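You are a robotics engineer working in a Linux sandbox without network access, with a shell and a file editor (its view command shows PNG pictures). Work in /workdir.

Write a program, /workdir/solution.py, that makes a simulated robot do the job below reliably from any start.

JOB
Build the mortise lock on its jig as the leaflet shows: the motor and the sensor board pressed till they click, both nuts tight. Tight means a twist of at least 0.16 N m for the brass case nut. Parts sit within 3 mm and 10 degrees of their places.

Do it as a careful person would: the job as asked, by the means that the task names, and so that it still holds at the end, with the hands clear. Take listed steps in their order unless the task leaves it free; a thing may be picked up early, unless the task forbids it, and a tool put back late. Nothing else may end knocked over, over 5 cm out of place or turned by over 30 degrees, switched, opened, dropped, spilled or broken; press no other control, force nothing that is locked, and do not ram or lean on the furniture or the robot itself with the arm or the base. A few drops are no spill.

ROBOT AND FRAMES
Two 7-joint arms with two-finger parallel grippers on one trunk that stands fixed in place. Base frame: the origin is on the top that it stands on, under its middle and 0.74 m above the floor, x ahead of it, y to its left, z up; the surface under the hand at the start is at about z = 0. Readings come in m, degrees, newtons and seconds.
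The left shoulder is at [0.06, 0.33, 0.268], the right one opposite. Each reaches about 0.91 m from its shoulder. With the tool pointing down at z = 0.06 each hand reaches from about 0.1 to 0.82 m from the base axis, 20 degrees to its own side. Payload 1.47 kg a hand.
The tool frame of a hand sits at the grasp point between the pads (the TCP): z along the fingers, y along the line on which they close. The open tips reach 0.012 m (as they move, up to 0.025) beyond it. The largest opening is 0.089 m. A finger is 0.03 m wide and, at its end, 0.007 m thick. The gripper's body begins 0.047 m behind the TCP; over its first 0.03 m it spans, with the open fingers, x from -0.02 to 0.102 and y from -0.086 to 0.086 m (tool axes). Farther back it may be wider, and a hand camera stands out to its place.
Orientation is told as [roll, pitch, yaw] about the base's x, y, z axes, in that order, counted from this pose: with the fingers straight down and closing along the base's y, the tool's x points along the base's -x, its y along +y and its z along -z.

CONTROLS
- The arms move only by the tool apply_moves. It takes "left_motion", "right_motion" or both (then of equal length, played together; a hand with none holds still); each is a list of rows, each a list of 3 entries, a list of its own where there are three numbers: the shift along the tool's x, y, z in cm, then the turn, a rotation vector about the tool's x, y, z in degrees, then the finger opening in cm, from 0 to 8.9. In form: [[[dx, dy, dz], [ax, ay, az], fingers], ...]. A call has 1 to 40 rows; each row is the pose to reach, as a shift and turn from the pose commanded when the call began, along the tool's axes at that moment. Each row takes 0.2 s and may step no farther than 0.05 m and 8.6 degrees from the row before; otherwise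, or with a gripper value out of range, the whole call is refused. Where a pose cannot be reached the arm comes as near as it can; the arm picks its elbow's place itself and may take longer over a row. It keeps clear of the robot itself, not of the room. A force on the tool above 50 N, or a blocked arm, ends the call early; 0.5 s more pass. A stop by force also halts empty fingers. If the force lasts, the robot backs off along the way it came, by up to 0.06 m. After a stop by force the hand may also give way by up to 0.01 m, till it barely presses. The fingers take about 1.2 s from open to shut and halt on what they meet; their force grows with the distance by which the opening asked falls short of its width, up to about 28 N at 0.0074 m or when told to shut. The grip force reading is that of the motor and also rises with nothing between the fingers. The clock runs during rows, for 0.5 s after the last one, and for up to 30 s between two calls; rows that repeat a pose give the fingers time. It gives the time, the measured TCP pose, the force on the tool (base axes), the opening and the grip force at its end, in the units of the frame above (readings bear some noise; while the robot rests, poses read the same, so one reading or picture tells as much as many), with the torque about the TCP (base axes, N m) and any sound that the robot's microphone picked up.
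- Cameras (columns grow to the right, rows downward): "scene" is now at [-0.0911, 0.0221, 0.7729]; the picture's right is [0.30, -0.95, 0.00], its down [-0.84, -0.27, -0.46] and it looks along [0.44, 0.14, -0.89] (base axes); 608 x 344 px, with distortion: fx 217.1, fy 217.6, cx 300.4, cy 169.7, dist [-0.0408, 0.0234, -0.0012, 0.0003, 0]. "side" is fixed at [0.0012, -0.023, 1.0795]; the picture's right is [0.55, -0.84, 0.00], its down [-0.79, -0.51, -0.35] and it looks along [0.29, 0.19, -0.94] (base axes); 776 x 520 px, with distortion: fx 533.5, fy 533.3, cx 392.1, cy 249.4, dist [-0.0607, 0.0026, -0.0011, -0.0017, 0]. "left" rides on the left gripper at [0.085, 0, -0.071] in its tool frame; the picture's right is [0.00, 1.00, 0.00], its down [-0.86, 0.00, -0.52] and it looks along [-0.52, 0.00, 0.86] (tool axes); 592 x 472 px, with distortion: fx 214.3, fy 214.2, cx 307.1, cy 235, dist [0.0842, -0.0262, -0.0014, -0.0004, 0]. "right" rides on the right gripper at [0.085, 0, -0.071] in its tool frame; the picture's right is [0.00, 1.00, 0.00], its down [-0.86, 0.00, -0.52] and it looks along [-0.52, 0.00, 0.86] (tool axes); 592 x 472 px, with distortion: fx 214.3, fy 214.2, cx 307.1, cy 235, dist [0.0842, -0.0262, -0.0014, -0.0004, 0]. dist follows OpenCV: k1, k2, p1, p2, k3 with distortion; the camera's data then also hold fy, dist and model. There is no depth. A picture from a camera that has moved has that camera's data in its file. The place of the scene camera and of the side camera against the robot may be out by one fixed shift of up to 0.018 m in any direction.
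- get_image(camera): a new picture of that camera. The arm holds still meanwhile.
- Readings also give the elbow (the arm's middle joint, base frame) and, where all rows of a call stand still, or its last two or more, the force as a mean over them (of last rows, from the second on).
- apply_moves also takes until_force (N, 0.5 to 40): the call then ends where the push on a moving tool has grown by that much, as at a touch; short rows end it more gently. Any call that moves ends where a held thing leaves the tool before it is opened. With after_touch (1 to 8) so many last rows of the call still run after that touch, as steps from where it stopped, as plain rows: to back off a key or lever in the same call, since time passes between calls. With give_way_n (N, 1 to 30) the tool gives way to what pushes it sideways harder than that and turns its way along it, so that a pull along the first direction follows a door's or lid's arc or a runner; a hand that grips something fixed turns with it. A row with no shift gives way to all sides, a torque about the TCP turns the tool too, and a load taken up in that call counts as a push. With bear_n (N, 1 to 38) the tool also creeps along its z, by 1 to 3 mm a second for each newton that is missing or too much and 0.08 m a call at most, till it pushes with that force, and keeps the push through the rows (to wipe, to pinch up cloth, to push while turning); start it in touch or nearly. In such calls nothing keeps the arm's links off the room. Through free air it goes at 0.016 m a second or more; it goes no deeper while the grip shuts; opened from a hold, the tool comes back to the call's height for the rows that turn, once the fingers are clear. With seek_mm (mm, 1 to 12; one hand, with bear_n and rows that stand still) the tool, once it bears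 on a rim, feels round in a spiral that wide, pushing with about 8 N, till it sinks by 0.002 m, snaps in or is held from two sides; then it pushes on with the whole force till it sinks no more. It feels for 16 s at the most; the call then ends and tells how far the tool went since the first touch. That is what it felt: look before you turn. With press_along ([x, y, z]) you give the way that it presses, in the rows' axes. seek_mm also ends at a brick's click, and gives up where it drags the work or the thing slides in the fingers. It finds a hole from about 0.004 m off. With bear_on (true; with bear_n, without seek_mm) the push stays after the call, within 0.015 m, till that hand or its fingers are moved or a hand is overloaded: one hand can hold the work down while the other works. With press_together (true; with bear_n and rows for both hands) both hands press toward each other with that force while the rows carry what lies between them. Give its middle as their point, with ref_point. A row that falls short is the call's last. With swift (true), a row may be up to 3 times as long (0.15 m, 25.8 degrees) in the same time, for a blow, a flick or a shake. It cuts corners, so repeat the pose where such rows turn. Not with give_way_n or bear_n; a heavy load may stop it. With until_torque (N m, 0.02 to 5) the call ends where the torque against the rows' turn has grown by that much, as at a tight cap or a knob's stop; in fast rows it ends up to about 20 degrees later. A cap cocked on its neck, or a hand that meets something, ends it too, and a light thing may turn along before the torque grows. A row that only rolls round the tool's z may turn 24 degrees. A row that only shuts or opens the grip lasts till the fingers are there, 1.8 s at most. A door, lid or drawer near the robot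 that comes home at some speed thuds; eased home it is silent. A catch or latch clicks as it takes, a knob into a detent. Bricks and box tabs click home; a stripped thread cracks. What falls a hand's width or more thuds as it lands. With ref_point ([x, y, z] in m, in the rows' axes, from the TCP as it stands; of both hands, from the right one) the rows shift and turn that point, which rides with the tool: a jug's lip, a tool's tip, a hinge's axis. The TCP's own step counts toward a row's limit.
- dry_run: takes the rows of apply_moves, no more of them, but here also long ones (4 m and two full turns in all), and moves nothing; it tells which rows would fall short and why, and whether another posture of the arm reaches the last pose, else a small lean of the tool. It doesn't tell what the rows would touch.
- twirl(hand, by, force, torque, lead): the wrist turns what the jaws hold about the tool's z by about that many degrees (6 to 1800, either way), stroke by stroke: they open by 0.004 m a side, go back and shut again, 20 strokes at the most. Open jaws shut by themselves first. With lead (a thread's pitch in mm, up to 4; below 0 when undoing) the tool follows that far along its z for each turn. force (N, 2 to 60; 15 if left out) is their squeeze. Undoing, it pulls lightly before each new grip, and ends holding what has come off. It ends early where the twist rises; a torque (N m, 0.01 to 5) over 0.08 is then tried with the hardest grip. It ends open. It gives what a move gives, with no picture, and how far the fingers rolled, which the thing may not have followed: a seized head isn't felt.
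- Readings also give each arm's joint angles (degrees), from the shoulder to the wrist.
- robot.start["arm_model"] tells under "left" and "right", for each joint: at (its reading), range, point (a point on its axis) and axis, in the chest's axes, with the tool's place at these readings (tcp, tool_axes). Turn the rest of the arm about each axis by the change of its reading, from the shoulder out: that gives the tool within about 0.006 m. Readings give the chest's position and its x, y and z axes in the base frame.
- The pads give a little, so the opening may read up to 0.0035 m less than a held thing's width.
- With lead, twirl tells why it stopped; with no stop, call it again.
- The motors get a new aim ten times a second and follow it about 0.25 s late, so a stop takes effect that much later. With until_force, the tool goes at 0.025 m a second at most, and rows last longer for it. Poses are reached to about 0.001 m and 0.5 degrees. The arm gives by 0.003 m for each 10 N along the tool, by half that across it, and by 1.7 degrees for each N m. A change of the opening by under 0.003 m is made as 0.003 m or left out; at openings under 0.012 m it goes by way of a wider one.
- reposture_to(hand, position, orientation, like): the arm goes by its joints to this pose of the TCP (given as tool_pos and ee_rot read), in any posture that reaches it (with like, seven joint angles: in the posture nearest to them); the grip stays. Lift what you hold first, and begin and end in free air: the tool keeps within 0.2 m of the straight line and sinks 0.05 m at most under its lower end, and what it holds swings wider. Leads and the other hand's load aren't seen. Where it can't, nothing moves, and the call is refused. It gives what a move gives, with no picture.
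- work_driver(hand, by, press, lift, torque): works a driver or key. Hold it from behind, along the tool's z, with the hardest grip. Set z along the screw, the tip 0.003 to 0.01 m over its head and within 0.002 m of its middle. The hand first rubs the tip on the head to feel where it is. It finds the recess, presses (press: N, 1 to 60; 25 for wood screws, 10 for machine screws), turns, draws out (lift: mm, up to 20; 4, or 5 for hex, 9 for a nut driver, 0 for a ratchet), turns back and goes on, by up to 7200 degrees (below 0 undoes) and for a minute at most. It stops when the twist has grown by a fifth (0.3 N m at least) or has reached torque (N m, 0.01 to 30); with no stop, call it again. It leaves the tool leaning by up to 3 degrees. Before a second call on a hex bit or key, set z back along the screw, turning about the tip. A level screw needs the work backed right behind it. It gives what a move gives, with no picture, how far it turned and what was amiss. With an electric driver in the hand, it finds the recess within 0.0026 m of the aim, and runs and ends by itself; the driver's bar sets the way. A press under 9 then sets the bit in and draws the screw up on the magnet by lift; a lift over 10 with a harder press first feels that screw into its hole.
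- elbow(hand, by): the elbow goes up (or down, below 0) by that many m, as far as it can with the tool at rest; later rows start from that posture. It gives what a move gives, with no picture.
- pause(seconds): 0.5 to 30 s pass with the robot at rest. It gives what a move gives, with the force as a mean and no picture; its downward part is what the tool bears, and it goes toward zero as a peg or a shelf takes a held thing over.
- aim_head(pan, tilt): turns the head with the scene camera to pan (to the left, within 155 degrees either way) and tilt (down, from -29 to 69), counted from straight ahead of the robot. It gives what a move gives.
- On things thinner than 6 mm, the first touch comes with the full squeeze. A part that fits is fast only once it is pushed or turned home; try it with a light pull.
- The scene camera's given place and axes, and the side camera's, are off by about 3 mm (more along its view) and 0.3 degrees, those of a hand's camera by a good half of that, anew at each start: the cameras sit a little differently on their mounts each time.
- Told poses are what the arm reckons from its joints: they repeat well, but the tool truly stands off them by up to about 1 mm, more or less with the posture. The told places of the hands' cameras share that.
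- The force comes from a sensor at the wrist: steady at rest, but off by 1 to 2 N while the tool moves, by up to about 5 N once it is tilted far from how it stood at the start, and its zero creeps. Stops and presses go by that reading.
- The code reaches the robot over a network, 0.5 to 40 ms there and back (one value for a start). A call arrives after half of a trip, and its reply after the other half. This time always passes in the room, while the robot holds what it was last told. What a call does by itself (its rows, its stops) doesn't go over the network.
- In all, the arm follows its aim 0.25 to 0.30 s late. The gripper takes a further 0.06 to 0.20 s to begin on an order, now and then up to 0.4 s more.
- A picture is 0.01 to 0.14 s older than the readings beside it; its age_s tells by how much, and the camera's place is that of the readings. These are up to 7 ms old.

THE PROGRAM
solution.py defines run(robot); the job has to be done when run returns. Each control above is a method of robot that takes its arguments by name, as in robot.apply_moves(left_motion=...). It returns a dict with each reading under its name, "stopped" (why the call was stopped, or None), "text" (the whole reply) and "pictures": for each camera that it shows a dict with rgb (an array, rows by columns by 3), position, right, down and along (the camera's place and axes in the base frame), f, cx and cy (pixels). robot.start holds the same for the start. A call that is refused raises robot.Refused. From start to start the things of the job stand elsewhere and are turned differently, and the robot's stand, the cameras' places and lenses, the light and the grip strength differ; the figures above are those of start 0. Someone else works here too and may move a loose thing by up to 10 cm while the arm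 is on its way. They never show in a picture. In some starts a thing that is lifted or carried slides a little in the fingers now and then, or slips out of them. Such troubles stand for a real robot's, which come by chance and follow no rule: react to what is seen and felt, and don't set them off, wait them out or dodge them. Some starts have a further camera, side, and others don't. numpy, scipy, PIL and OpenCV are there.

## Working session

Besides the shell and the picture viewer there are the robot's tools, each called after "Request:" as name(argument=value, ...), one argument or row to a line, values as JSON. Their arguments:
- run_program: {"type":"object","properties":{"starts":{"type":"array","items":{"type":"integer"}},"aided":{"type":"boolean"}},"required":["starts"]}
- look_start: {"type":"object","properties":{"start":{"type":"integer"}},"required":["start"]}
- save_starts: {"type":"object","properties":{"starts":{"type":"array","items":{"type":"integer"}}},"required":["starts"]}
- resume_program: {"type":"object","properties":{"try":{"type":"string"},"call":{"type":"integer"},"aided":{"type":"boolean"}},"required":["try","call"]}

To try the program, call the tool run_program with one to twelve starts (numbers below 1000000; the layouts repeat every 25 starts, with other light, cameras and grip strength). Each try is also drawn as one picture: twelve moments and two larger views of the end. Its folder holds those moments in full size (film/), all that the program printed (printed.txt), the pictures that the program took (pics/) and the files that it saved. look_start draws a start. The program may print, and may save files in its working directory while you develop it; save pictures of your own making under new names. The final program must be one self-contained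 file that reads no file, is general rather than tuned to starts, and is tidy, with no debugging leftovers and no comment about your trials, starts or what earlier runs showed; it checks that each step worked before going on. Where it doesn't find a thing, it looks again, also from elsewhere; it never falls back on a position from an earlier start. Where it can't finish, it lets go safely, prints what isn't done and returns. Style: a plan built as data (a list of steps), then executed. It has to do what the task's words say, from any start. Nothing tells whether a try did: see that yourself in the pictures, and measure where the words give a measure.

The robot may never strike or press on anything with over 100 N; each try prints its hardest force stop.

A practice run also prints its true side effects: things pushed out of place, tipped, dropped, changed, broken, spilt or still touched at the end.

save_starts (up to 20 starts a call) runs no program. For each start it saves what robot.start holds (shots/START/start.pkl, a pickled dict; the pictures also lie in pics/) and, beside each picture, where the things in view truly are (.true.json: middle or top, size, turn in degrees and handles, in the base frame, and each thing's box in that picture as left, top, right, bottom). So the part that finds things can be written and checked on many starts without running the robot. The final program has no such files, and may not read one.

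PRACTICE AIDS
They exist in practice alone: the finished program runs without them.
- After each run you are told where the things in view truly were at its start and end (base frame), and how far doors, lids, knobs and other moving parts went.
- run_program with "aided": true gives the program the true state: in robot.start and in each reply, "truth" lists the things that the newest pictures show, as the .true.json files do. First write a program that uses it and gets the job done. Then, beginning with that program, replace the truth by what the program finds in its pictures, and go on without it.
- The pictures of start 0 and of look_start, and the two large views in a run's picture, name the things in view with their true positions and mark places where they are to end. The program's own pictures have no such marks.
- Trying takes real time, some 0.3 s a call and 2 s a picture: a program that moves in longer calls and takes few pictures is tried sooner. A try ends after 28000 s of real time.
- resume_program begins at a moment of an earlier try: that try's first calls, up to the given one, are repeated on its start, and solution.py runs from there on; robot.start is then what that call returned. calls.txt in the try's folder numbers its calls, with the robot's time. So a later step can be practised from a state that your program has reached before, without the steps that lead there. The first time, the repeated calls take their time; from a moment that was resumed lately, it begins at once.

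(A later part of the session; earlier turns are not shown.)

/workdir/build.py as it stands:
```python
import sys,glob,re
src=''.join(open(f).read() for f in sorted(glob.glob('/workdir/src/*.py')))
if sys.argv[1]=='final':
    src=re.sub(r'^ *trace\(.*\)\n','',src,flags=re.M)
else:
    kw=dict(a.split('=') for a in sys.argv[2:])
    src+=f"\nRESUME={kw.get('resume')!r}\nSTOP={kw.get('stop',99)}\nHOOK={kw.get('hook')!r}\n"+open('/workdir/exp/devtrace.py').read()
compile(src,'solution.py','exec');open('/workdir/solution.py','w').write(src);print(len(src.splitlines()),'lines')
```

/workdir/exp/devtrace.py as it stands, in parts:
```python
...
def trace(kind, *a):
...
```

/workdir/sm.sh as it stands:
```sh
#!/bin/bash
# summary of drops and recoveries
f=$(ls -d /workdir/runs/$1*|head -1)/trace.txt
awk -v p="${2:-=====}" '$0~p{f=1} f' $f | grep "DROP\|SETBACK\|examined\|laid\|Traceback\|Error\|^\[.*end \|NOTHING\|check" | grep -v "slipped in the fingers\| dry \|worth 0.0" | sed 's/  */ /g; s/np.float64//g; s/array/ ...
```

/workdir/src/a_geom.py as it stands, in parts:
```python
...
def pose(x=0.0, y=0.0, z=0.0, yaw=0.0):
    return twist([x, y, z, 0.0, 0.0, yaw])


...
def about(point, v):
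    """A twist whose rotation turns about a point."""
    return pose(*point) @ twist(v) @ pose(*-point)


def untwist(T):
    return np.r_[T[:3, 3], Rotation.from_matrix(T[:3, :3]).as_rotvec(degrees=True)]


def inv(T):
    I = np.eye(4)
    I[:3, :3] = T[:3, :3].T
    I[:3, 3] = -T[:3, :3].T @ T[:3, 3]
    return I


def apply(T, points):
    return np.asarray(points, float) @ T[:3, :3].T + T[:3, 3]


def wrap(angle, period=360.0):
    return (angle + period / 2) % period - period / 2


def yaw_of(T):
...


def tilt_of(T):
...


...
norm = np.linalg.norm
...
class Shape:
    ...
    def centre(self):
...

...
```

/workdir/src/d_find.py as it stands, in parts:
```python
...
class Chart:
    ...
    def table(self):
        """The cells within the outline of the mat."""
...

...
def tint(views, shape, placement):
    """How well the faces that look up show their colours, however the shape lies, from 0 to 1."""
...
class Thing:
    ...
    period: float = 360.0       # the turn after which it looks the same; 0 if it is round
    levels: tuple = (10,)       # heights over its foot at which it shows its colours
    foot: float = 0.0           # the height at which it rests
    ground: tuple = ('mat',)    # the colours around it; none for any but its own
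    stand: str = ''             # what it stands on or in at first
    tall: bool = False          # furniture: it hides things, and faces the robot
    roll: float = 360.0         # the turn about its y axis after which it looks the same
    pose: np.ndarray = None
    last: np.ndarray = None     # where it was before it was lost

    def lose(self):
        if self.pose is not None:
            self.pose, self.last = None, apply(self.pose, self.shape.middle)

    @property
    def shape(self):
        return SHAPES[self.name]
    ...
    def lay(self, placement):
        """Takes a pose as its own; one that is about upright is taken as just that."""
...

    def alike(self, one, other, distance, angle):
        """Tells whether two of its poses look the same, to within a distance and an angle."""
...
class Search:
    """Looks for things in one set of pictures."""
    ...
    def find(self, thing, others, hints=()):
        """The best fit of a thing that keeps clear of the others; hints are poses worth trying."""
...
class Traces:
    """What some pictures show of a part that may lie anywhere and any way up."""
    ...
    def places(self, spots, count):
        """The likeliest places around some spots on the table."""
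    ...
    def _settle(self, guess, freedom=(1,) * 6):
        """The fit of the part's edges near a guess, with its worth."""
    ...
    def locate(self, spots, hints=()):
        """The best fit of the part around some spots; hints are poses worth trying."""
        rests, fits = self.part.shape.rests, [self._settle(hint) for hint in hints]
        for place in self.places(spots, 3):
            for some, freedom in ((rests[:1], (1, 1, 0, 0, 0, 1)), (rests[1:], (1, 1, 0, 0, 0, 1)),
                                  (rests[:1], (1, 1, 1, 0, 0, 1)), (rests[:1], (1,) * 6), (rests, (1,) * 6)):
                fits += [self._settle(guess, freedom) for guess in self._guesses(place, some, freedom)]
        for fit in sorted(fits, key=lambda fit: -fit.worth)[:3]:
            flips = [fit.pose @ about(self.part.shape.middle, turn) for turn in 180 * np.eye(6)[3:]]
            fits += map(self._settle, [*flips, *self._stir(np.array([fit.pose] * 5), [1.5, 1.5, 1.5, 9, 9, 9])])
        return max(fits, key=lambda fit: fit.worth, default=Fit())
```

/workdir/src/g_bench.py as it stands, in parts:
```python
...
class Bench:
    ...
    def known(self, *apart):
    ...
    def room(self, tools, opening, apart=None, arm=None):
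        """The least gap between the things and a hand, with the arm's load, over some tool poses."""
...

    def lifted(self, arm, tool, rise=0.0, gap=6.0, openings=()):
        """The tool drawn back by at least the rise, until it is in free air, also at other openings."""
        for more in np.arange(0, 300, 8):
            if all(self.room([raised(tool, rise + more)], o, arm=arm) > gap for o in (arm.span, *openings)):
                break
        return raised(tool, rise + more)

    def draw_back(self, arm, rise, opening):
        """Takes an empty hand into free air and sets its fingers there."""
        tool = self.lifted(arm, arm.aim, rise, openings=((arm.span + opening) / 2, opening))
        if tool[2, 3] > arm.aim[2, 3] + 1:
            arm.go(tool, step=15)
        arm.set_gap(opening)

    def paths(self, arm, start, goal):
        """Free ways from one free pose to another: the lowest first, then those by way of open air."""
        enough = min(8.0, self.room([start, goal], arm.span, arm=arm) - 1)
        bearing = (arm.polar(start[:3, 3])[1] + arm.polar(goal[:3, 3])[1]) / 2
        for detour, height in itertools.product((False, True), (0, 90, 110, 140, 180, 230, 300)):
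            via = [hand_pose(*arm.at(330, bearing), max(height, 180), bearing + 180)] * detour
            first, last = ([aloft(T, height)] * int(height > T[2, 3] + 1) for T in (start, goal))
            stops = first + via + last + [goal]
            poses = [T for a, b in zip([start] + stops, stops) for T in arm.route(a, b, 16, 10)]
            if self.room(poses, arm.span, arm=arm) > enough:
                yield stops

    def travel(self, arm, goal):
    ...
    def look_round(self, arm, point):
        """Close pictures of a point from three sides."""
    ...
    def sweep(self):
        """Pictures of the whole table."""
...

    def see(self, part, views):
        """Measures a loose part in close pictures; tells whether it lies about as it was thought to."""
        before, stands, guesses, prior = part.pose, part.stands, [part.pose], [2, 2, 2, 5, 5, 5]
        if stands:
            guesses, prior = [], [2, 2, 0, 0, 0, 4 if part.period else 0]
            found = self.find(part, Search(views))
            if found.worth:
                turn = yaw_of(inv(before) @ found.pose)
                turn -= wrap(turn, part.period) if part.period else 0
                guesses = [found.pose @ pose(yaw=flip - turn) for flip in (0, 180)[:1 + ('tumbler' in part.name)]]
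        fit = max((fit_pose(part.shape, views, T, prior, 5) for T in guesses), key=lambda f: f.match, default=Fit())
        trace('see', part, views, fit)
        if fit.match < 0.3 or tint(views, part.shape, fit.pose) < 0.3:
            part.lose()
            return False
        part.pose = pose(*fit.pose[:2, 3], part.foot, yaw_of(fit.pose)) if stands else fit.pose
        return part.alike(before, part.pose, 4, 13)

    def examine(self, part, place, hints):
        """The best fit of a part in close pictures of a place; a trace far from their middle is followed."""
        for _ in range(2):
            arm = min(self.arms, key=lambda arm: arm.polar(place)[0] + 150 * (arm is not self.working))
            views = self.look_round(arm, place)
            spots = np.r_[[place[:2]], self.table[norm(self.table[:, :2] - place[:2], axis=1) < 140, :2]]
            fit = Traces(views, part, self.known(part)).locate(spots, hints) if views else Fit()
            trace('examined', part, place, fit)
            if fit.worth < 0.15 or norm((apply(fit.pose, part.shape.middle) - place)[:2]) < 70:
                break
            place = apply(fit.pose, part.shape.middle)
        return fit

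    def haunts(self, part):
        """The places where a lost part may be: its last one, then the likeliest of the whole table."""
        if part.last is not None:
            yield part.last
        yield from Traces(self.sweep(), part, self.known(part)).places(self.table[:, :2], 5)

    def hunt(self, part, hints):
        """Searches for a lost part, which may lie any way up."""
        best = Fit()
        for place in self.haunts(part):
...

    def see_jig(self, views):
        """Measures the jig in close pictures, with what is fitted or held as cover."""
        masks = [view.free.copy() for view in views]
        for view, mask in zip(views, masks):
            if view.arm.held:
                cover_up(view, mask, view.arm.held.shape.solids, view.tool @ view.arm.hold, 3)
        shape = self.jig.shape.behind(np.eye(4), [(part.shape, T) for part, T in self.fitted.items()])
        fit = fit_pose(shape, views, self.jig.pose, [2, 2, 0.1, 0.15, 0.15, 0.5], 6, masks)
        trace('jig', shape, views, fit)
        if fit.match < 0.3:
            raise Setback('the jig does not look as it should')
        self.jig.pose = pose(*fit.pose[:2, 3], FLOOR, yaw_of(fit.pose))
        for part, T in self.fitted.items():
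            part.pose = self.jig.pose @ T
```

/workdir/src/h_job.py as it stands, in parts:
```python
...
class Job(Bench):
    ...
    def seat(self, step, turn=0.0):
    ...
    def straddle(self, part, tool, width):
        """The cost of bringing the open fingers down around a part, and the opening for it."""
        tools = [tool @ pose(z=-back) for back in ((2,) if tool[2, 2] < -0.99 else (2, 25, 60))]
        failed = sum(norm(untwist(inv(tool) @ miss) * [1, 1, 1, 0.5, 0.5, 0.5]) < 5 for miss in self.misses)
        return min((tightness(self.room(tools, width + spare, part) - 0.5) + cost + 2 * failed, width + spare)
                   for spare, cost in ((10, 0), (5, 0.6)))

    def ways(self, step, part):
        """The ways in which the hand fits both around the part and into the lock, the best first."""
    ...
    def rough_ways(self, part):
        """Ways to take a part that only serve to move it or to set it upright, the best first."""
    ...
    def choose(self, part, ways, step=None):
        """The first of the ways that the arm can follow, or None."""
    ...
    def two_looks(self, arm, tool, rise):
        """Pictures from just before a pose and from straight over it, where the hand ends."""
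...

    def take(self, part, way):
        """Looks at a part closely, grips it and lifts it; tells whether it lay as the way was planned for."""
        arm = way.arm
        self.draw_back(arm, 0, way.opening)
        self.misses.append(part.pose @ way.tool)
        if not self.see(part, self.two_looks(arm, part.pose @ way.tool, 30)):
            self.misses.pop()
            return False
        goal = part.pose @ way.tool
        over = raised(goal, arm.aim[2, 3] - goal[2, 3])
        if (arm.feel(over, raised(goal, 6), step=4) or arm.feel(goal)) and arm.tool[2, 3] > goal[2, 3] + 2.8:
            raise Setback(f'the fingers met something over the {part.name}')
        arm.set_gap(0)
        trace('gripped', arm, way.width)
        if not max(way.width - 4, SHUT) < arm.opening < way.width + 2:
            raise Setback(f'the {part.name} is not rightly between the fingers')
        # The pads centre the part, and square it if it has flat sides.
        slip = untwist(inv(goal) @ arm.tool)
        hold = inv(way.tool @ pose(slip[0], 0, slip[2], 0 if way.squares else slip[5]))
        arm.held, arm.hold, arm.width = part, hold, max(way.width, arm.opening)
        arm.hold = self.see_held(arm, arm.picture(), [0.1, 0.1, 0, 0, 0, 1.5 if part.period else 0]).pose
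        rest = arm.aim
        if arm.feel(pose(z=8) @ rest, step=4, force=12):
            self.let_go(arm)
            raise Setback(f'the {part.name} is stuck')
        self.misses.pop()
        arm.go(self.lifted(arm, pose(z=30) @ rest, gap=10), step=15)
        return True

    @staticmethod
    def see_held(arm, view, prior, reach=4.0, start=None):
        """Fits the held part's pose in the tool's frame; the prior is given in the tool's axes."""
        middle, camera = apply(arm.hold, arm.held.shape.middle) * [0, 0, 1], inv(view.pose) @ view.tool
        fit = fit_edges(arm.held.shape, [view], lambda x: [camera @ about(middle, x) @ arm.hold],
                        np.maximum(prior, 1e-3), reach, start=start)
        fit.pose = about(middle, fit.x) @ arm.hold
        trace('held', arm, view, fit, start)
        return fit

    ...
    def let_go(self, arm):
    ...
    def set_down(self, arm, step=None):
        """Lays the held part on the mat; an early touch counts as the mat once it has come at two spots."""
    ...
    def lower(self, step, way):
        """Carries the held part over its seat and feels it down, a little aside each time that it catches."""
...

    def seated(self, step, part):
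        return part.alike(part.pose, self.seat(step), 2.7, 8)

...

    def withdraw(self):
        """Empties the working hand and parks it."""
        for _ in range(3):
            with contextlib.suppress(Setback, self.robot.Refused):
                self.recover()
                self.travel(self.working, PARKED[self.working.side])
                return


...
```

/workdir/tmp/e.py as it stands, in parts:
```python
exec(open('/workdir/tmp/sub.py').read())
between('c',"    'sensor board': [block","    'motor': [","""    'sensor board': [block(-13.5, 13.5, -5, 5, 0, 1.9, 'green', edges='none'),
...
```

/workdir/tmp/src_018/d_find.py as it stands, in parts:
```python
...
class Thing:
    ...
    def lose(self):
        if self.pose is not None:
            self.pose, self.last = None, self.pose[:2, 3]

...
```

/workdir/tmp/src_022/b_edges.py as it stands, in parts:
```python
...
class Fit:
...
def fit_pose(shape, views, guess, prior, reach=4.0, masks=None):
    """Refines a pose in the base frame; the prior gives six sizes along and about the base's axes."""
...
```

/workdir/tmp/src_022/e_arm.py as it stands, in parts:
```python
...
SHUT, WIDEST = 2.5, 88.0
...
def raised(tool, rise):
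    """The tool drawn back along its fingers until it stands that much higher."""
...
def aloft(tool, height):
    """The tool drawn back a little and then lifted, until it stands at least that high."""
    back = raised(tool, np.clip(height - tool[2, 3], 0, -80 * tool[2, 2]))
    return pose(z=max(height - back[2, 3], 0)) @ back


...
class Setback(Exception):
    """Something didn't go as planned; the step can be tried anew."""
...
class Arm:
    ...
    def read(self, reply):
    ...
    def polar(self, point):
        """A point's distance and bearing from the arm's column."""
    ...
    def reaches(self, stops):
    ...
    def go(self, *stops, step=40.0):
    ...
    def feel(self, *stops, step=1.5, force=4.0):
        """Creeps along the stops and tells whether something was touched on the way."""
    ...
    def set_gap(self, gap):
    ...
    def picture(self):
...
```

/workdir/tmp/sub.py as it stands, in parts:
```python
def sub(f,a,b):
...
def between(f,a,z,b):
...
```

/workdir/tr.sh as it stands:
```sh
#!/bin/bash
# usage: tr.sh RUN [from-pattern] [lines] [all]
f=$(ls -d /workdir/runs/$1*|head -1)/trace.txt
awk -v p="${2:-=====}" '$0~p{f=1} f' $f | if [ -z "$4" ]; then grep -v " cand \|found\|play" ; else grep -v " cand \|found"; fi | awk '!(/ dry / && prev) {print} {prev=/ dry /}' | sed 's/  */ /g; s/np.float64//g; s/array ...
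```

```bash
cd /workdir && W=200 ./tr.sh 023_start7 "===== 3 follower 0" 36 all | grep -v "extra" | tail -26; ls runs/023_start7/fit_* | head -20
```

```text
[321 356s] play left 3 [ 291.4 320.4 67.4 -122. 0.1] miss [-0.25 -0.09 0. -0.09] F [ 0.2 -0.3 -0.8] w 24.8
[324 360s] play left 20 [301. 270.1 89.3 92.1 0.1] miss [ 0.55 -0.16 0.1 0.22] F [ 0.2 -0.4 -0.9] w 24.8
[328 363s] play left 3 [303.2 204.9 89.3 92.2 0.1] miss [0.79 0.27 0.1 0.12] F [ 0. -0.4 -0.8] w 24.8
[329 363s] jig m 0.70 [304.43 170. 15.13 -0.03 0.16 -90.01]
[329 363s] held m 0.55 n 254 [-0.06 0.06 -0.81 0. -0.07 -0.28] err [ 0.02 -0.59 0.15 -0.7 2. ]
[329 363s] slid? 0.55 -> 0.76 px 1.5 [-0.08 0.13 -1.24 0. 1.02 -0.79]
[330 369s] play left 28 {'until_force': 5} stopped in row 26 (left hand): the force on the tool changed by as much as was asked; the [303.9 205.6 56.2 91.2 1.12] miss [-0.31 -0.29 -7.04 0.19] F [-0.1 
[330 369s] lowered True [-0.24 0.17 5.05 -0.19 0.07 -0.18] [-0.1 -0.2 0.8]
[331 370s] play left 5 {'until_force': 10} stopped in row 4 (left hand): the force on the tool changed by as much as was asked; the c [304.1 205.3 55.9 91.2 1.14] miss [ 0. -0.48 -6.75 0.19] F [-0.4 0
[331 370s] lowered True [ 0.06 0.3 4.75 -0.29 0.07 -0.18] [-0.4 0.1 0.5]
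[332 371s] play left 2 [303.8 205.4 59.9 91.1 1.12] miss [ 0.01 -0.19 -0.04 0.29] F [ 0.2 -0.1 -0.8] w 24.8
[333 373s] play left 9 {'until_force': 5} stopped in row 7 (left hand): the force on the tool changed by as much as was asked; the c [303.5 205.1 55.7 91.2 1.12] miss [ 0.2 -0.28 -6.55 0.19] F [-0.2 -
[333 373s] lowered True [ 0.26 -0.23 4.55 -0.19 0.07 -0.18] [-0.2 -0.2 0.2]
[334 374s] play left 5 {'until_force': 10} stopped in row 5 (left hand): the force on the tool changed by as much as was asked; the c [303.4 205.1 55.3 91.3 1.1] miss [ 0.2 -0.18 -6.15 0.09] F [-0.3 -
[334 374s] lowered True [ 0.26 -0.21 4.15 0.01 0.08 -0.09] [-0.3 -0.1 -0.4]
[335 375s] play left 2 [303.1 205.2 59.4 91.3 1.1] miss [ 0.2 0.12 -0.19 0.09] F [ 0.1 -0.3 -0.9] w 24.8
[336 377s] play left 8 {'until_force': 5} stopped in row 6 (left hand): the force on the tool changed by as much as was asked; the c [303.4 204.2 54.7 91.3 1.1] miss [ 0.31 0.22 -5.55 0.09] F [-0.2 -0
[336 377s] lowered True [ 1.16 -0.21 3.55 0.01 0.08 -0.09] [-0.2 -0.7 0.1]
[337 378s] play left 4 {'until_force': 10} stopped in row 4 (left hand): the force on the tool changed by as much as was asked; the c [303.2 204.3 54.6 91.3 1.1] miss [ 0.2 0.42 -5.45 0.09] F [-0.6 -0
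[337 378s] lowered True [ 1.06 -0.41 3.45 0.01 0.08 -0.09] [-0.6 -0.4 0.1]
[338 379s] play left 2 [303.5 204.1 58.5 91.3 1.1] miss [ 0.51 0.12 -0.03 0.09] F [ 0.1 -0.3 -0.9] w 24.8
[339 381s] play left 9 {'until_force': 5} stopped in row 7 (left hand): the force on the tool changed by as much as was asked; the c [303.8 206.5 55.7 91.3 1.1] miss [-0.4 -0.19 -6.54 0.09] F [-0.1 -0
[339 381s] lowered True [-1.14 0.26 4.55 0.11 0.08 -0.09] [-0.1 -0.5 -0.2]
[340 383s] play left 5 {'until_force': 10} stopped in row 4 (left hand): the force on the tool changed by as much as was asked; the c [303.7 206.5 55.6 91.3 1.1] miss [-0.4 -0.09 -6.44 0.09] F [-0.4 -
[340 383s] lowered True [-1.14 0.09 4.45 0.01 0.08 -0.09] [-0.4 -0.3 -0.1]
[341 384s] play left 2 [303.4 206.6 59.6 91.3 1.1] miss [-0.4 0.2 -0.13 0.09] F [ 0.2 -0.2 -0.9] w 24.8
runs/023_start7/fit_01_spring.jpg
runs/023_start7/fit_02_spring.jpg
runs/023_start7/fit_03_latch_bolt.jpg
runs/023_start7/fit_04_latch_bolt.jpg
runs/023_start7/fit_05_dead_bolt.jpg
runs/023_start7/fit_06_dead_bolt.jpg
runs/023_start7/fit_07_dead_bolt.jpg
runs/023_start7/fit_08_follower.jpg
runs/023_start7/fit_09_follower.jpg
runs/023_start7/fit_10_brass_tumbler.jpg
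runs/023_start7/fit_11_brass_tumbler.jpg
runs/023_start7/fit_12_blue_tumbler.jpg
runs/023_start7/fit_13_blue_tumbler.jpg
runs/023_start7/fit_14_copper_tumbler.jpg
runs/023_start7/fit_15_copper_tumbler.jpg
runs/023_start7/fit_16_sensor_board.jpg
runs/023_start7/fit_17_sensor_board.jpg
runs/023_start7/fit_18_sensor_board.jpg
runs/023_start7/fit_19_sensor_board.jpg
runs/023_start7/fit_20_sensor_board.jpg
```

```bash
cd /workdir && W=260 ./sm.sh 023_start8 "===== 13 cover 0" 12; echo; W=260 ./sm.sh 023_start2 "===== 13 cover 0" 10; echo; W=260 ./sm.sh 023_start4 | tail -24; cat rv.py | head -60
```

```text
1117 1284s DROP cover row 17/26 312.5 79.3 102. 133.5 0.1 w 0.0
1132 1301s examined cover 316.39 81.3 70.15 worth 0.26 m 0.46 360.81 39.47 36.94 156.48 22.55 TRUE 343. 34. 32. 23 next 0.11 0.1
1132 1301s note SETBACK there is no way to take the cover
1144 1322s examined cover 358.54 44.99 24.1  worth 0.60 m 0.66  340.19 38.79 19.64 23.27 -157.59 TRUE 343. 34. 32. 23 next 0.45 0.45
1168 1357s DROP cover row 2/3  303. 166. 105.4 -180. 0.3 w 0.0
1183 1374s examined cover 303.94 169.57 74.02 worth 0.21 m 0.49 304.41 169.54 46.33 171.93 89.81 TRUE 303. 170. 40. 11 next 0.2 0.14
1303 1555s examined cover 376.31 780.74 46.  worth 0.16 m 0.33 380.17 831.21 29.65 178.32 179.08 TRUE 303. 170. 40. 11 next 0.15 0.13
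1303 1555s note SETBACK there is no way to take the cover
1315 1576s examined cover 306.04 169.41 32.28 worth 0.21 m 0.51 304.47 169.91 46.05 172.07 89.9  TRUE 303. 170. 40. 11 next 0.21 0.21
1435 1758s examined cover 376.31 780.74 46.  worth 0.25 m 0.45 454.2 829.62 30.47 177.7 179.5  TRUE 303. 170. 40. 11 next 0.23 0.21
1446 1772s note SETBACK there is no way to take the cover
1458 1794s examined cover 306.07 169.81 31.98 worth 0.22 m 0.52 304.54 169.42 46. 172.18 89.95 TRUE 303. 170. 40. 11 next 0.22 0.14

1229 1428s DROP cover row 10/35  511.7 -129.3 299.5 -133.3 0.  w 0.0
1244 1445s examined cover  514.69 -132.88 268.55 worth 0.13 m 0.28  575.86 -160.22 29.92 174.95 -33.17 TRUE  513. -238. 14. 0 next 0.12 0.11
1329 1555s examined cover  547.78 -140.82 40.  worth 0.19 m 0.35  572.5 -160.78 28.21 178.85 -35.36 TRUE  513. -238. 14. 0 next 0.15 0.14
1367 1627s note SETBACK the cover is not to be seen
1383 1652s examined cover  514.69 -132.88 268.55 worth 0.20 m 0.59  570.54 -159.68 46.57 26.57 144.84 TRUE  513. -238. 14. 0 next 0.11 0.1
1457 1736s examined cover  551.78 -140.82 40.  worth 0.15 m 0.32  571.61 -160.99 28.42 174.05 -35.69 TRUE  513. -238. 14. 0 next 0.13 0.1
1501 1817s examined cover  655.78 -180.82 4.  worth 0.35 m 0.43  632.87 -152.54 0.06 0.32 167.13 TRUE  513. -238. 14. 0 next 0.19 0.19
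1518 1848s note SETBACK there is no free way for the right hand
1523 1857s DROP cover row 7/10  338.4 -247.9 75.7 90.4 0.22 w 0.0
1537 1871s examined cover  342.13 -247.91 44.86 worth 0.96 m 0.71  347.78 -248.77 0.26 0.13 179.54 TRUE  513. -238. 14. 0 next 0.56 0.56

911 1087s note SETBACK there is no way to take the sleeve
923 1127s examined sleeve 328.2 211.79 21.4  worth 0.43 m 0.64 324.91 202.44 21.82 89.91 159.06 TRUE 328. 211. 21. 90 340. 206. 25. 0 next 0.22 0.2
923 1127s note SETBACK there is no way to take the sleeve
935 1168s examined sleeve 328.48 211.78 21.83 worth 0.43 m 0.62 331.39 220.98 21.04 87.5 161.31 TRUE 328. 211. 21. 90 340. 206. 25. 0 next 0.18 0.18
935 1168s note SETBACK there is no way to take the sleeve
947 1208s examined sleeve 328.19 211.52 21.48 worth 0.39 m 0.58 331.61 220.97 21.18 88.04 -18.84 TRUE 328. 211. 21. 90 340. 206. 25. 0 next 0.19 0.16
947 1208s note SETBACK there is no way to take the sleeve
959 1249s examined sleeve 328.38 211.51 21.53 worth 0.44 m 0.63 331.87 220.87 21.27 87.26 -20.56 TRUE 328. 211. 21. 90 340. 206. 25. 0 next 0.2 0.19
959 1249s note SETBACK there is no way to take the sleeve
971 1289s examined sleeve 328.38 211.51 21.75 worth 0.43 m 0.62 331.88 220.81 21.45 86.46 159.08 TRUE 328. 211. 21. 90 340. 206. 25. 0 next 0.23 0.2
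971 1289s note SETBACK there is no way to take the sleeve
983 1330s examined sleeve 328.31 211.49 22.06 worth 0.40 m 0.61 331.66 221.14 21.41 89.7 -21.3  TRUE 328. 211. 21. 90 340. 206. 25. 0 next 0.2 0.2
983 1330s note SETBACK there is no way to take the sleeve
995 1370s examined sleeve 328.03 211.82 21.46 worth 0.40 m 0.61 324.96 202.45 21.62 88.41 158.86 TRUE 328. 211. 21. 90 340. 206. 25. 0 next 0.2 0.18
995 1370s note SETBACK there is no way to take the sleeve
1007 1411s examined sleeve 328.58 211.77 21.89 worth 0.39 m 0.58 331.58 220.78 21.27 86.77 160.17 TRUE 328. 211. 21. 90 340. 206. 25. 0 next 0.18 0.17
1007 1411s note SETBACK there is no way to take the sleeve
1019 1451s examined sleeve 328.17 211.4 21.83 worth 0.39 m 0.59 331.88 220.75 21.49 87.59 159.57 TRUE 328. 211. 21. 90 340. 206. 25. 0 next 0.21 0.18
1019 1451s note SETBACK there is no way to take the sleeve
1031 1492s examined sleeve 328.4 211.39 21.91 worth 0.40 m 0.60 331.82 220.87 21.32 87.37 -20.31 TRUE 328. 211. 21. 90 340. 206. 25. 0 next 0.2 0.15
1031 1492s note SETBACK there is no way to take the sleeve
1043 1532s examined sleeve 328.37 211.49 21.78 worth 0.41 m 0.61 324.35 202.72 21.56 89.89 -21.57 TRUE 328. 211. 21. 90 340. 206. 25. 0 next 0.21 0.19
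1043 1532s note SETBACK there is no way to take the sleeve
1047 1568s end cpu 870 mem 413
from dev import *
import json,os
class A: pass
def load_views(run):
    d=glob.glob(f'/workdir/runs/{run}*')[0];meta=pickle.load(open(d+'/views.pkl','rb'))
    fs=[f for f in sorted(glob.glob(d+'/pics/*.png'),key=lambda f:int(os.path.basename(f).split('_')[0])) if not os.path.basename(f).startswith('000') and ('left' in f or 'right' in f)]
    V=[None]
    pos=[1000*np.array(json.load(open(f[:-4]+'.json'))['position']) for f in fs];k=0;pairs=[]
    for m in meta:
        while k<len(fs) and norm(pos[k]-m['told'][:3,3])>0.2: k+=1
        if k<len(fs): pairs.append((m,fs[k]));k+=1
    for m,f in pairs:
        j=json.load(open(f[:-4]+'.json'));j['rgb']=cv2.imread(f)[:,:,::-1];v=View(j);v.told=m['told'];v.focal=m['focal'];v.centre=m['centre'];v.dist=m['dist']
        v.m=m;v.file=f;v.index=m['index'];v.tool=m['tool'];v.pose=v.told@m['mount'];v.arm=A();v.arm.held=None;v.arm.side=m['side']
        v.free[int(v.centre[1]+0.73*v.focal[1]):]=0
        for fg in finger_poses(m['span'] if m['held'] else m['opening']): cover_up(v,v.free,FINGER_PIECES,v.tool@fg,5 if np.allclose(m['mount'],np.eye(4)) else 1)
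        V.append(v)
    return V
def bgr(v): return v.rgb[:,:,::-1].astype(np.uint8)
class FakeRobot:
    def __init__(s): s.start=pickle.load(open('/workdir/shots/0/start.pkl','rb'))
def load_job(path):
    st=pickle.load(open(path,'rb'));job=Job(FakeRobot())
    job.__dict__.update({k:v for k,v in st['job'].items() if k!='robot'})
    job.fixed=[Thing(d['name'],pose=d['pose'],tall=d['tall']) for d in st['fixed']]
    order=[]
    for d in st['things']:
        t=next(t for t in job.things if t.name==d['name'] and t not in order);order.append(t);t.__dict__.update({k:d[k] for k in ('pose','foot','last')})
    for arm,d in zip(job.arms,st['arms']): arm.__dict__.update({k:v for k,v in d.items() if k!='robot'})
    job.fitted={order[i]:T for i,T in st['fitted'].items()};job.working=None if st['working'] is None else job.arms[st['working']]
    return job,PLAN[st['index']]
def gaps(job,tool,opening,apart=()):
    sk=hand_skin(opening);P=apply(tool,sk[:,:3]);out=[]
    for t in job.known(*apart):
        g=t.clearance(P)-sk[:,3]
        if g.min()<6: out.append((t.name,round(float(g.min()),1),sk[g.argmin(),:3].round(0).tolist()))
    return out
```

```bash
cd /workdir && cat tmp/sub.py && cp -r src tmp/src_023 && python - <<'E'
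exec(open('/workdir/tmp/sub.py').read())
# --- last pose kept whole
sub('d',"""    last: np.ndarray = None     # where it was before it was lost""","""    last: np.ndarray = None     # its pose before it was lost""")
sub('d',"self.pose, self.last = None, apply(self.pose, self.shape.middle)","self.pose, self.last = None, self.pose")
sub('d','''        """The best fit of the part around some spots; hints are poses worth trying."""
        rests, fits = self.part.shape.rests, [self._settle(hint) for hint in hints]
''','''        """The best fit of the part around some spots; hints are poses worth trying. Large parts stay right way up."""
        shape = self.part.shape
        rests, fits = shape.rests, [self._settle(hint) for hint in hints]
''')
sub('d',"""            flips = [fit.pose @ about(self.part.shape.middle, turn) for turn in 180 * np.eye(6)[3:]]""",
"""            flips = [fit.pose @ about(np.r_[shape.middle[:2], shape.centre[2]], turn) for turn in 180 * np.eye(6)[3:]]""")
sub('d',"""        return max(fits, key=lambda fit: fit.worth, default=Fit())""",
"""        fits = [fit for fit in fits if not self.part.large or tilt_of(fit.pose) < 60]
        return max(fits, key=lambda fit: fit.worth, default=Fit())""")
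sub('e',"-80 * tool[2, 2]","-50 * tool[2, 2]")
between('g','    def lifted(','    def draw_back(','''    def lifted(self, arm, tool, rise=0.0, gap=6.0, openings=()):
        """The tool lifted by at least the rise, until it is in free air, also at other openings."""
        for more in np.arange(0, 300, 8):
            goal = aloft(tool, tool[2, 3] + rise + more)
            if all(self.room([goal], opening, arm=arm) > gap for opening in (arm.span, *openings)):
                break
        return goal

''')
sub('g',"""            first, last = ([aloft(T, height)] * int(height > T[2, 3] + 1) for T in (start, goal))
""","""            first, last = ([pose(z=height - T[2, 3]) @ T] * int(height > T[2, 3] + 1) for T in (start, goal))
""")
between('g','    def see(','    def see_jig(','''    def see(self, part, views):
        """Measures an upright part in close pictures; tells whether it lies about as it was thought to."""
        before, found, guesses = part.pose, self.find(part, Search(views)), []
        if found.worth:
            turn = yaw_of(inv(before) @ found.pose)
            turn -= wrap(turn, part.period) if part.period else 0
            guesses = [found.pose @ pose(yaw=flip - turn) for flip in (0, 180)[:1 + ('tumbler' in part.name)]]
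        prior = [2, 2, 0, 0, 0, 4 if part.period else 0]
        fit = max((fit_pose(part.shape, views, T, prior, 5) for T in guesses), key=lambda f: f.match, default=Fit())
        trace('see', part, views, fit)
        if fit.match < 0.3 or tint(views, part.shape, fit.pose) < 0.3:
            part.lose()
            return False
        part.pose = pose(*fit.pose[:2, 3], part.foot, yaw_of(fit.pose))
        return part.alike(before, part.pose, 4, 13)

    def examine(self, part, place, hints):
        """The best fit of a part in close pictures of a place; a trace far from their middle is followed."""
        fit, others = Fit(), self.known(part)
        for _ in range(2):
            arm = min(self.arms, key=lambda arm: arm.polar(place)[0] + 150 * (arm is not self.working))
            if not (views := self.look_round(arm, place)):
                break
            spots = np.r_[[place[:2]], self.table[norm(self.table[:, :2] - place[:2], axis=1) < 140, :2]]
            standing = Search(views).find(part, others).pose
            fit = Traces(views, part, others).locate(spots, [T for T in (*hints, standing) if T is not None])
            trace('examined', part, place, fit)
            if fit.worth < 0.15 or norm((apply(fit.pose, part.shape.middle) - place)[:2]) < 70:
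                break
            place = apply(fit.pose, part.shape.middle)
        return fit

    def haunts(self, part):
        """Where a lost part may be, and what fit is good enough there: its last place, then the whole table."""
        if part.last is not None:
            yield apply(part.last, part.shape.middle), 0.22
        for place in Traces(self.sweep(), part, self.known(part)).places(self.table[:, :2], 5):
            yield place, 0.33

    def hunt(self, part, seat):
        """Searches for a lost part, which may lie any way up or in its seat."""
        best = Fit()
        for place, enough in self.haunts(part):
            best = max(best, self.examine(part, place, (seat, part.last)), key=lambda fit: fit.worth)
            if best.worth > enough:
                break
        if best.worth < 0.2:
            raise Setback(f'the {part.name} is not to be seen')
        part.lay(best.pose)

''')
sub('h',"""        failed = sum(norm(untwist(inv(tool) @ miss) * [1, 1, 1, 0.5, 0.5, 0.5]) < 5 for miss in self.misses)
""","""        failed = sum(max(1 - norm(untwist(inv(tool) @ miss) * [1, 1, 1, 0.5, 0.5, 0.5]) / 20, 0) for miss in self.misses)
""")
between('h','    def take(','    @staticmethod\n    def see_held','''    def grip(self, part, way):
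        """Looks at a part closely and grips it; tells whether it lay as the way was planned for."""
        arm, leeway = way.arm, 2.8 + 1.5 * len(self.misses)
        self.draw_back(arm, 0, way.opening)
        self.misses.append(part.pose @ way.tool)
        if not part.stands:
            self.travel(arm, self.lifted(arm, part.pose @ way.tool, 20))
        elif not (self.see(part, self.two_looks(arm, part.pose @ way.tool, 30))
                  and self.room([part.pose @ way.tool @ pose(z=-2)], way.opening, part) > 0):
            self.misses.pop()
            return False
        goal = part.pose @ way.tool
        if arm.feel(aloft(goal, arm.aim[2, 3]), raised(goal, 6), step=4) or arm.feel(goal):
            if arm.tool[2, 3] > goal[2, 3] + leeway:
                raise Setback(f'the fingers met something over the {part.name}')
        arm.set_gap(0)
        trace('gripped', arm, way.width)
        if not max(way.width - 4, SHUT) < arm.opening < way.width + 2:
            raise Setback(f'the {part.name} is not rightly between the fingers')
        # The pads centre the part, and square it if it has flat sides.
        slip = untwist(inv(goal) @ arm.tool)
        hold = inv(way.tool @ pose(slip[0], 0, slip[2], 0 if way.squares else slip[5]))
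        arm.held, arm.hold, arm.width, arm.heard = part, hold, max(way.width, arm.opening), ''
        arm.hold = self.see_held(arm, arm.picture(), [0.1, 0.1, 0, 0, 0, 1.5 if part.period else 0]).pose
        return True

    def lift(self, arm):
        """Lifts what the hand has gripped, unless it is stuck."""
        rest, name = arm.aim, arm.held.name
        if arm.feel(pose(z=8) @ rest, step=4, force=12):
            self.let_go(arm)
            raise Setback(f'the {name} is stuck')
        self.misses.pop()
        arm.go(self.lifted(arm, pose(z=30) @ rest, gap=10), step=15)

''')
between('h','    def seated(','    def withdraw(','''    def seated(self, step, part, proud=0.0):
        """Tells whether a part lies in its seat, or at most so much over it."""
        return any(part.alike(part.pose, pose(z=z) @ self.seat(step), 2.7, 8) for z in np.arange(0, proud + 0.1))

    def attempt(self, step, part):
        """Brings a part a stage nearer to its seat; tells whether it sits there."""
        if part.pose is None:
            self.hunt(part, self.seat(step))
            if self.seated(step, part) and (step.finish == 'place' or self.tight):
                return True
        way = self.choose(part, self.ways(step, part), step)
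        if way is None:
            self.rearrange(step, part)
            return False
        threaded = step.finish == 'screw' and self.seated(step, part, step.proud)
        if not self.grip(part, way):
            return False
        if not threaded:
            self.lift(way.arm)
            self.lower(step, way)
        return getattr(self, step.finish)(way.arm, step, part)

    def rearrange(self, step, part):
        """Lays a part where, and as, it can be taken for its seat."""
        way, stood = self.choose(part, self.rough_ways(part)), part.stands
        if way is None:
            raise Setback(f'there is no way to take the {part.name}')
        if self.grip(part, way):
            self.lift(way.arm)
            self.set_down(way.arm, step)
            if not (stood and part.stands):
                part.lose()

    def recover(self, step=None):
        """Draws the working hand back into free air, and lays down what it still holds."""
        arm = self.working
        if arm.held and arm.opening < SHUT:
            arm.held.pose, arm.held = arm.tool @ arm.hold, None
        if arm.held:
            arm.width = arm.opening
        elif arm.gap == 0:
            arm.set_gap(arm.opening + 5)
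        goals = self.lifted(arm, arm.aim, 30), self.lifted(arm, pose(z=20) @ arm.aim)
        arm.go(next((goal for goal in goals if arm.reaches([goal])), arm.aim), step=8)
        if arm.held:
            self.set_down(arm, step)

    def build(self, step):
        """Fits the step's part; after a setback it is looked for anew."""
        part = next(t for t in self.things if t.name == step.part and t not in self.fitted)
        self.misses, self.slides, self.tight, trouble = [], 0, False, None
        for attempt in range(16):
            trace('step', self, step, attempt)
            try:
                if trouble:
                    self.recover(step)
                    part.lose()
                trouble = None
                if self.attempt(step, part):
                    self.fitted[part], part.pose = pose(*step.seat), self.seat(step)
                    return
            except (Setback, self.robot.Refused) as setback:
                trace('note', 'SETBACK', setback)
                trouble = setback
        raise Setback(trouble or f'the {part.name} does not stay in its seat')

''')
E
python build.py dev && grep -n "part.last\|\.last" src/*.py
```

```text
def sub(f,a,b):
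    f='/workdir/src/'+[x for x in __import__('os').listdir('/workdir/src') if x.startswith(f+'_')][0] if len(f)==1 else f
    s=open(f).read();assert s.count(a)==1,(f,a,s.count(a));open(f,'w').write(s.replace(a,b))
def between(f,a,z,b):
    f='/workdir/src/'+[x for x in __import__('os').listdir('/workdir/src') if x.startswith(f+'_')][0] if len(f)==1 else f
    s=open(f).read();assert s.count(a)==1,(f,a,s.count(a));i=s.index(a);j=s.index(z,i+1) if z else len(s);open(f,'w').write(s[:i]+b+s[j:])
2007 lines
src/d_find.py:199:            self.pose, self.last = None, self.pose
src/g_bench.py:208:        if part.last is not None:
src/g_bench.py:209:            yield apply(part.last, part.shape.middle), 0.22
src/g_bench.py:217:            best = max(best, self.examine(part, place, (seat, part.last)), key=lambda fit: fit.worth)
```

```bash
cd /workdir && nproc && free -g | head -2 && df -h /workdir | tail -1
```

```text
2
               total        used        free      shared  buff/cache   available
Mem:               3           0           3           0           0           3
/dev/vda        252G  3.6G   78G   5% /
```

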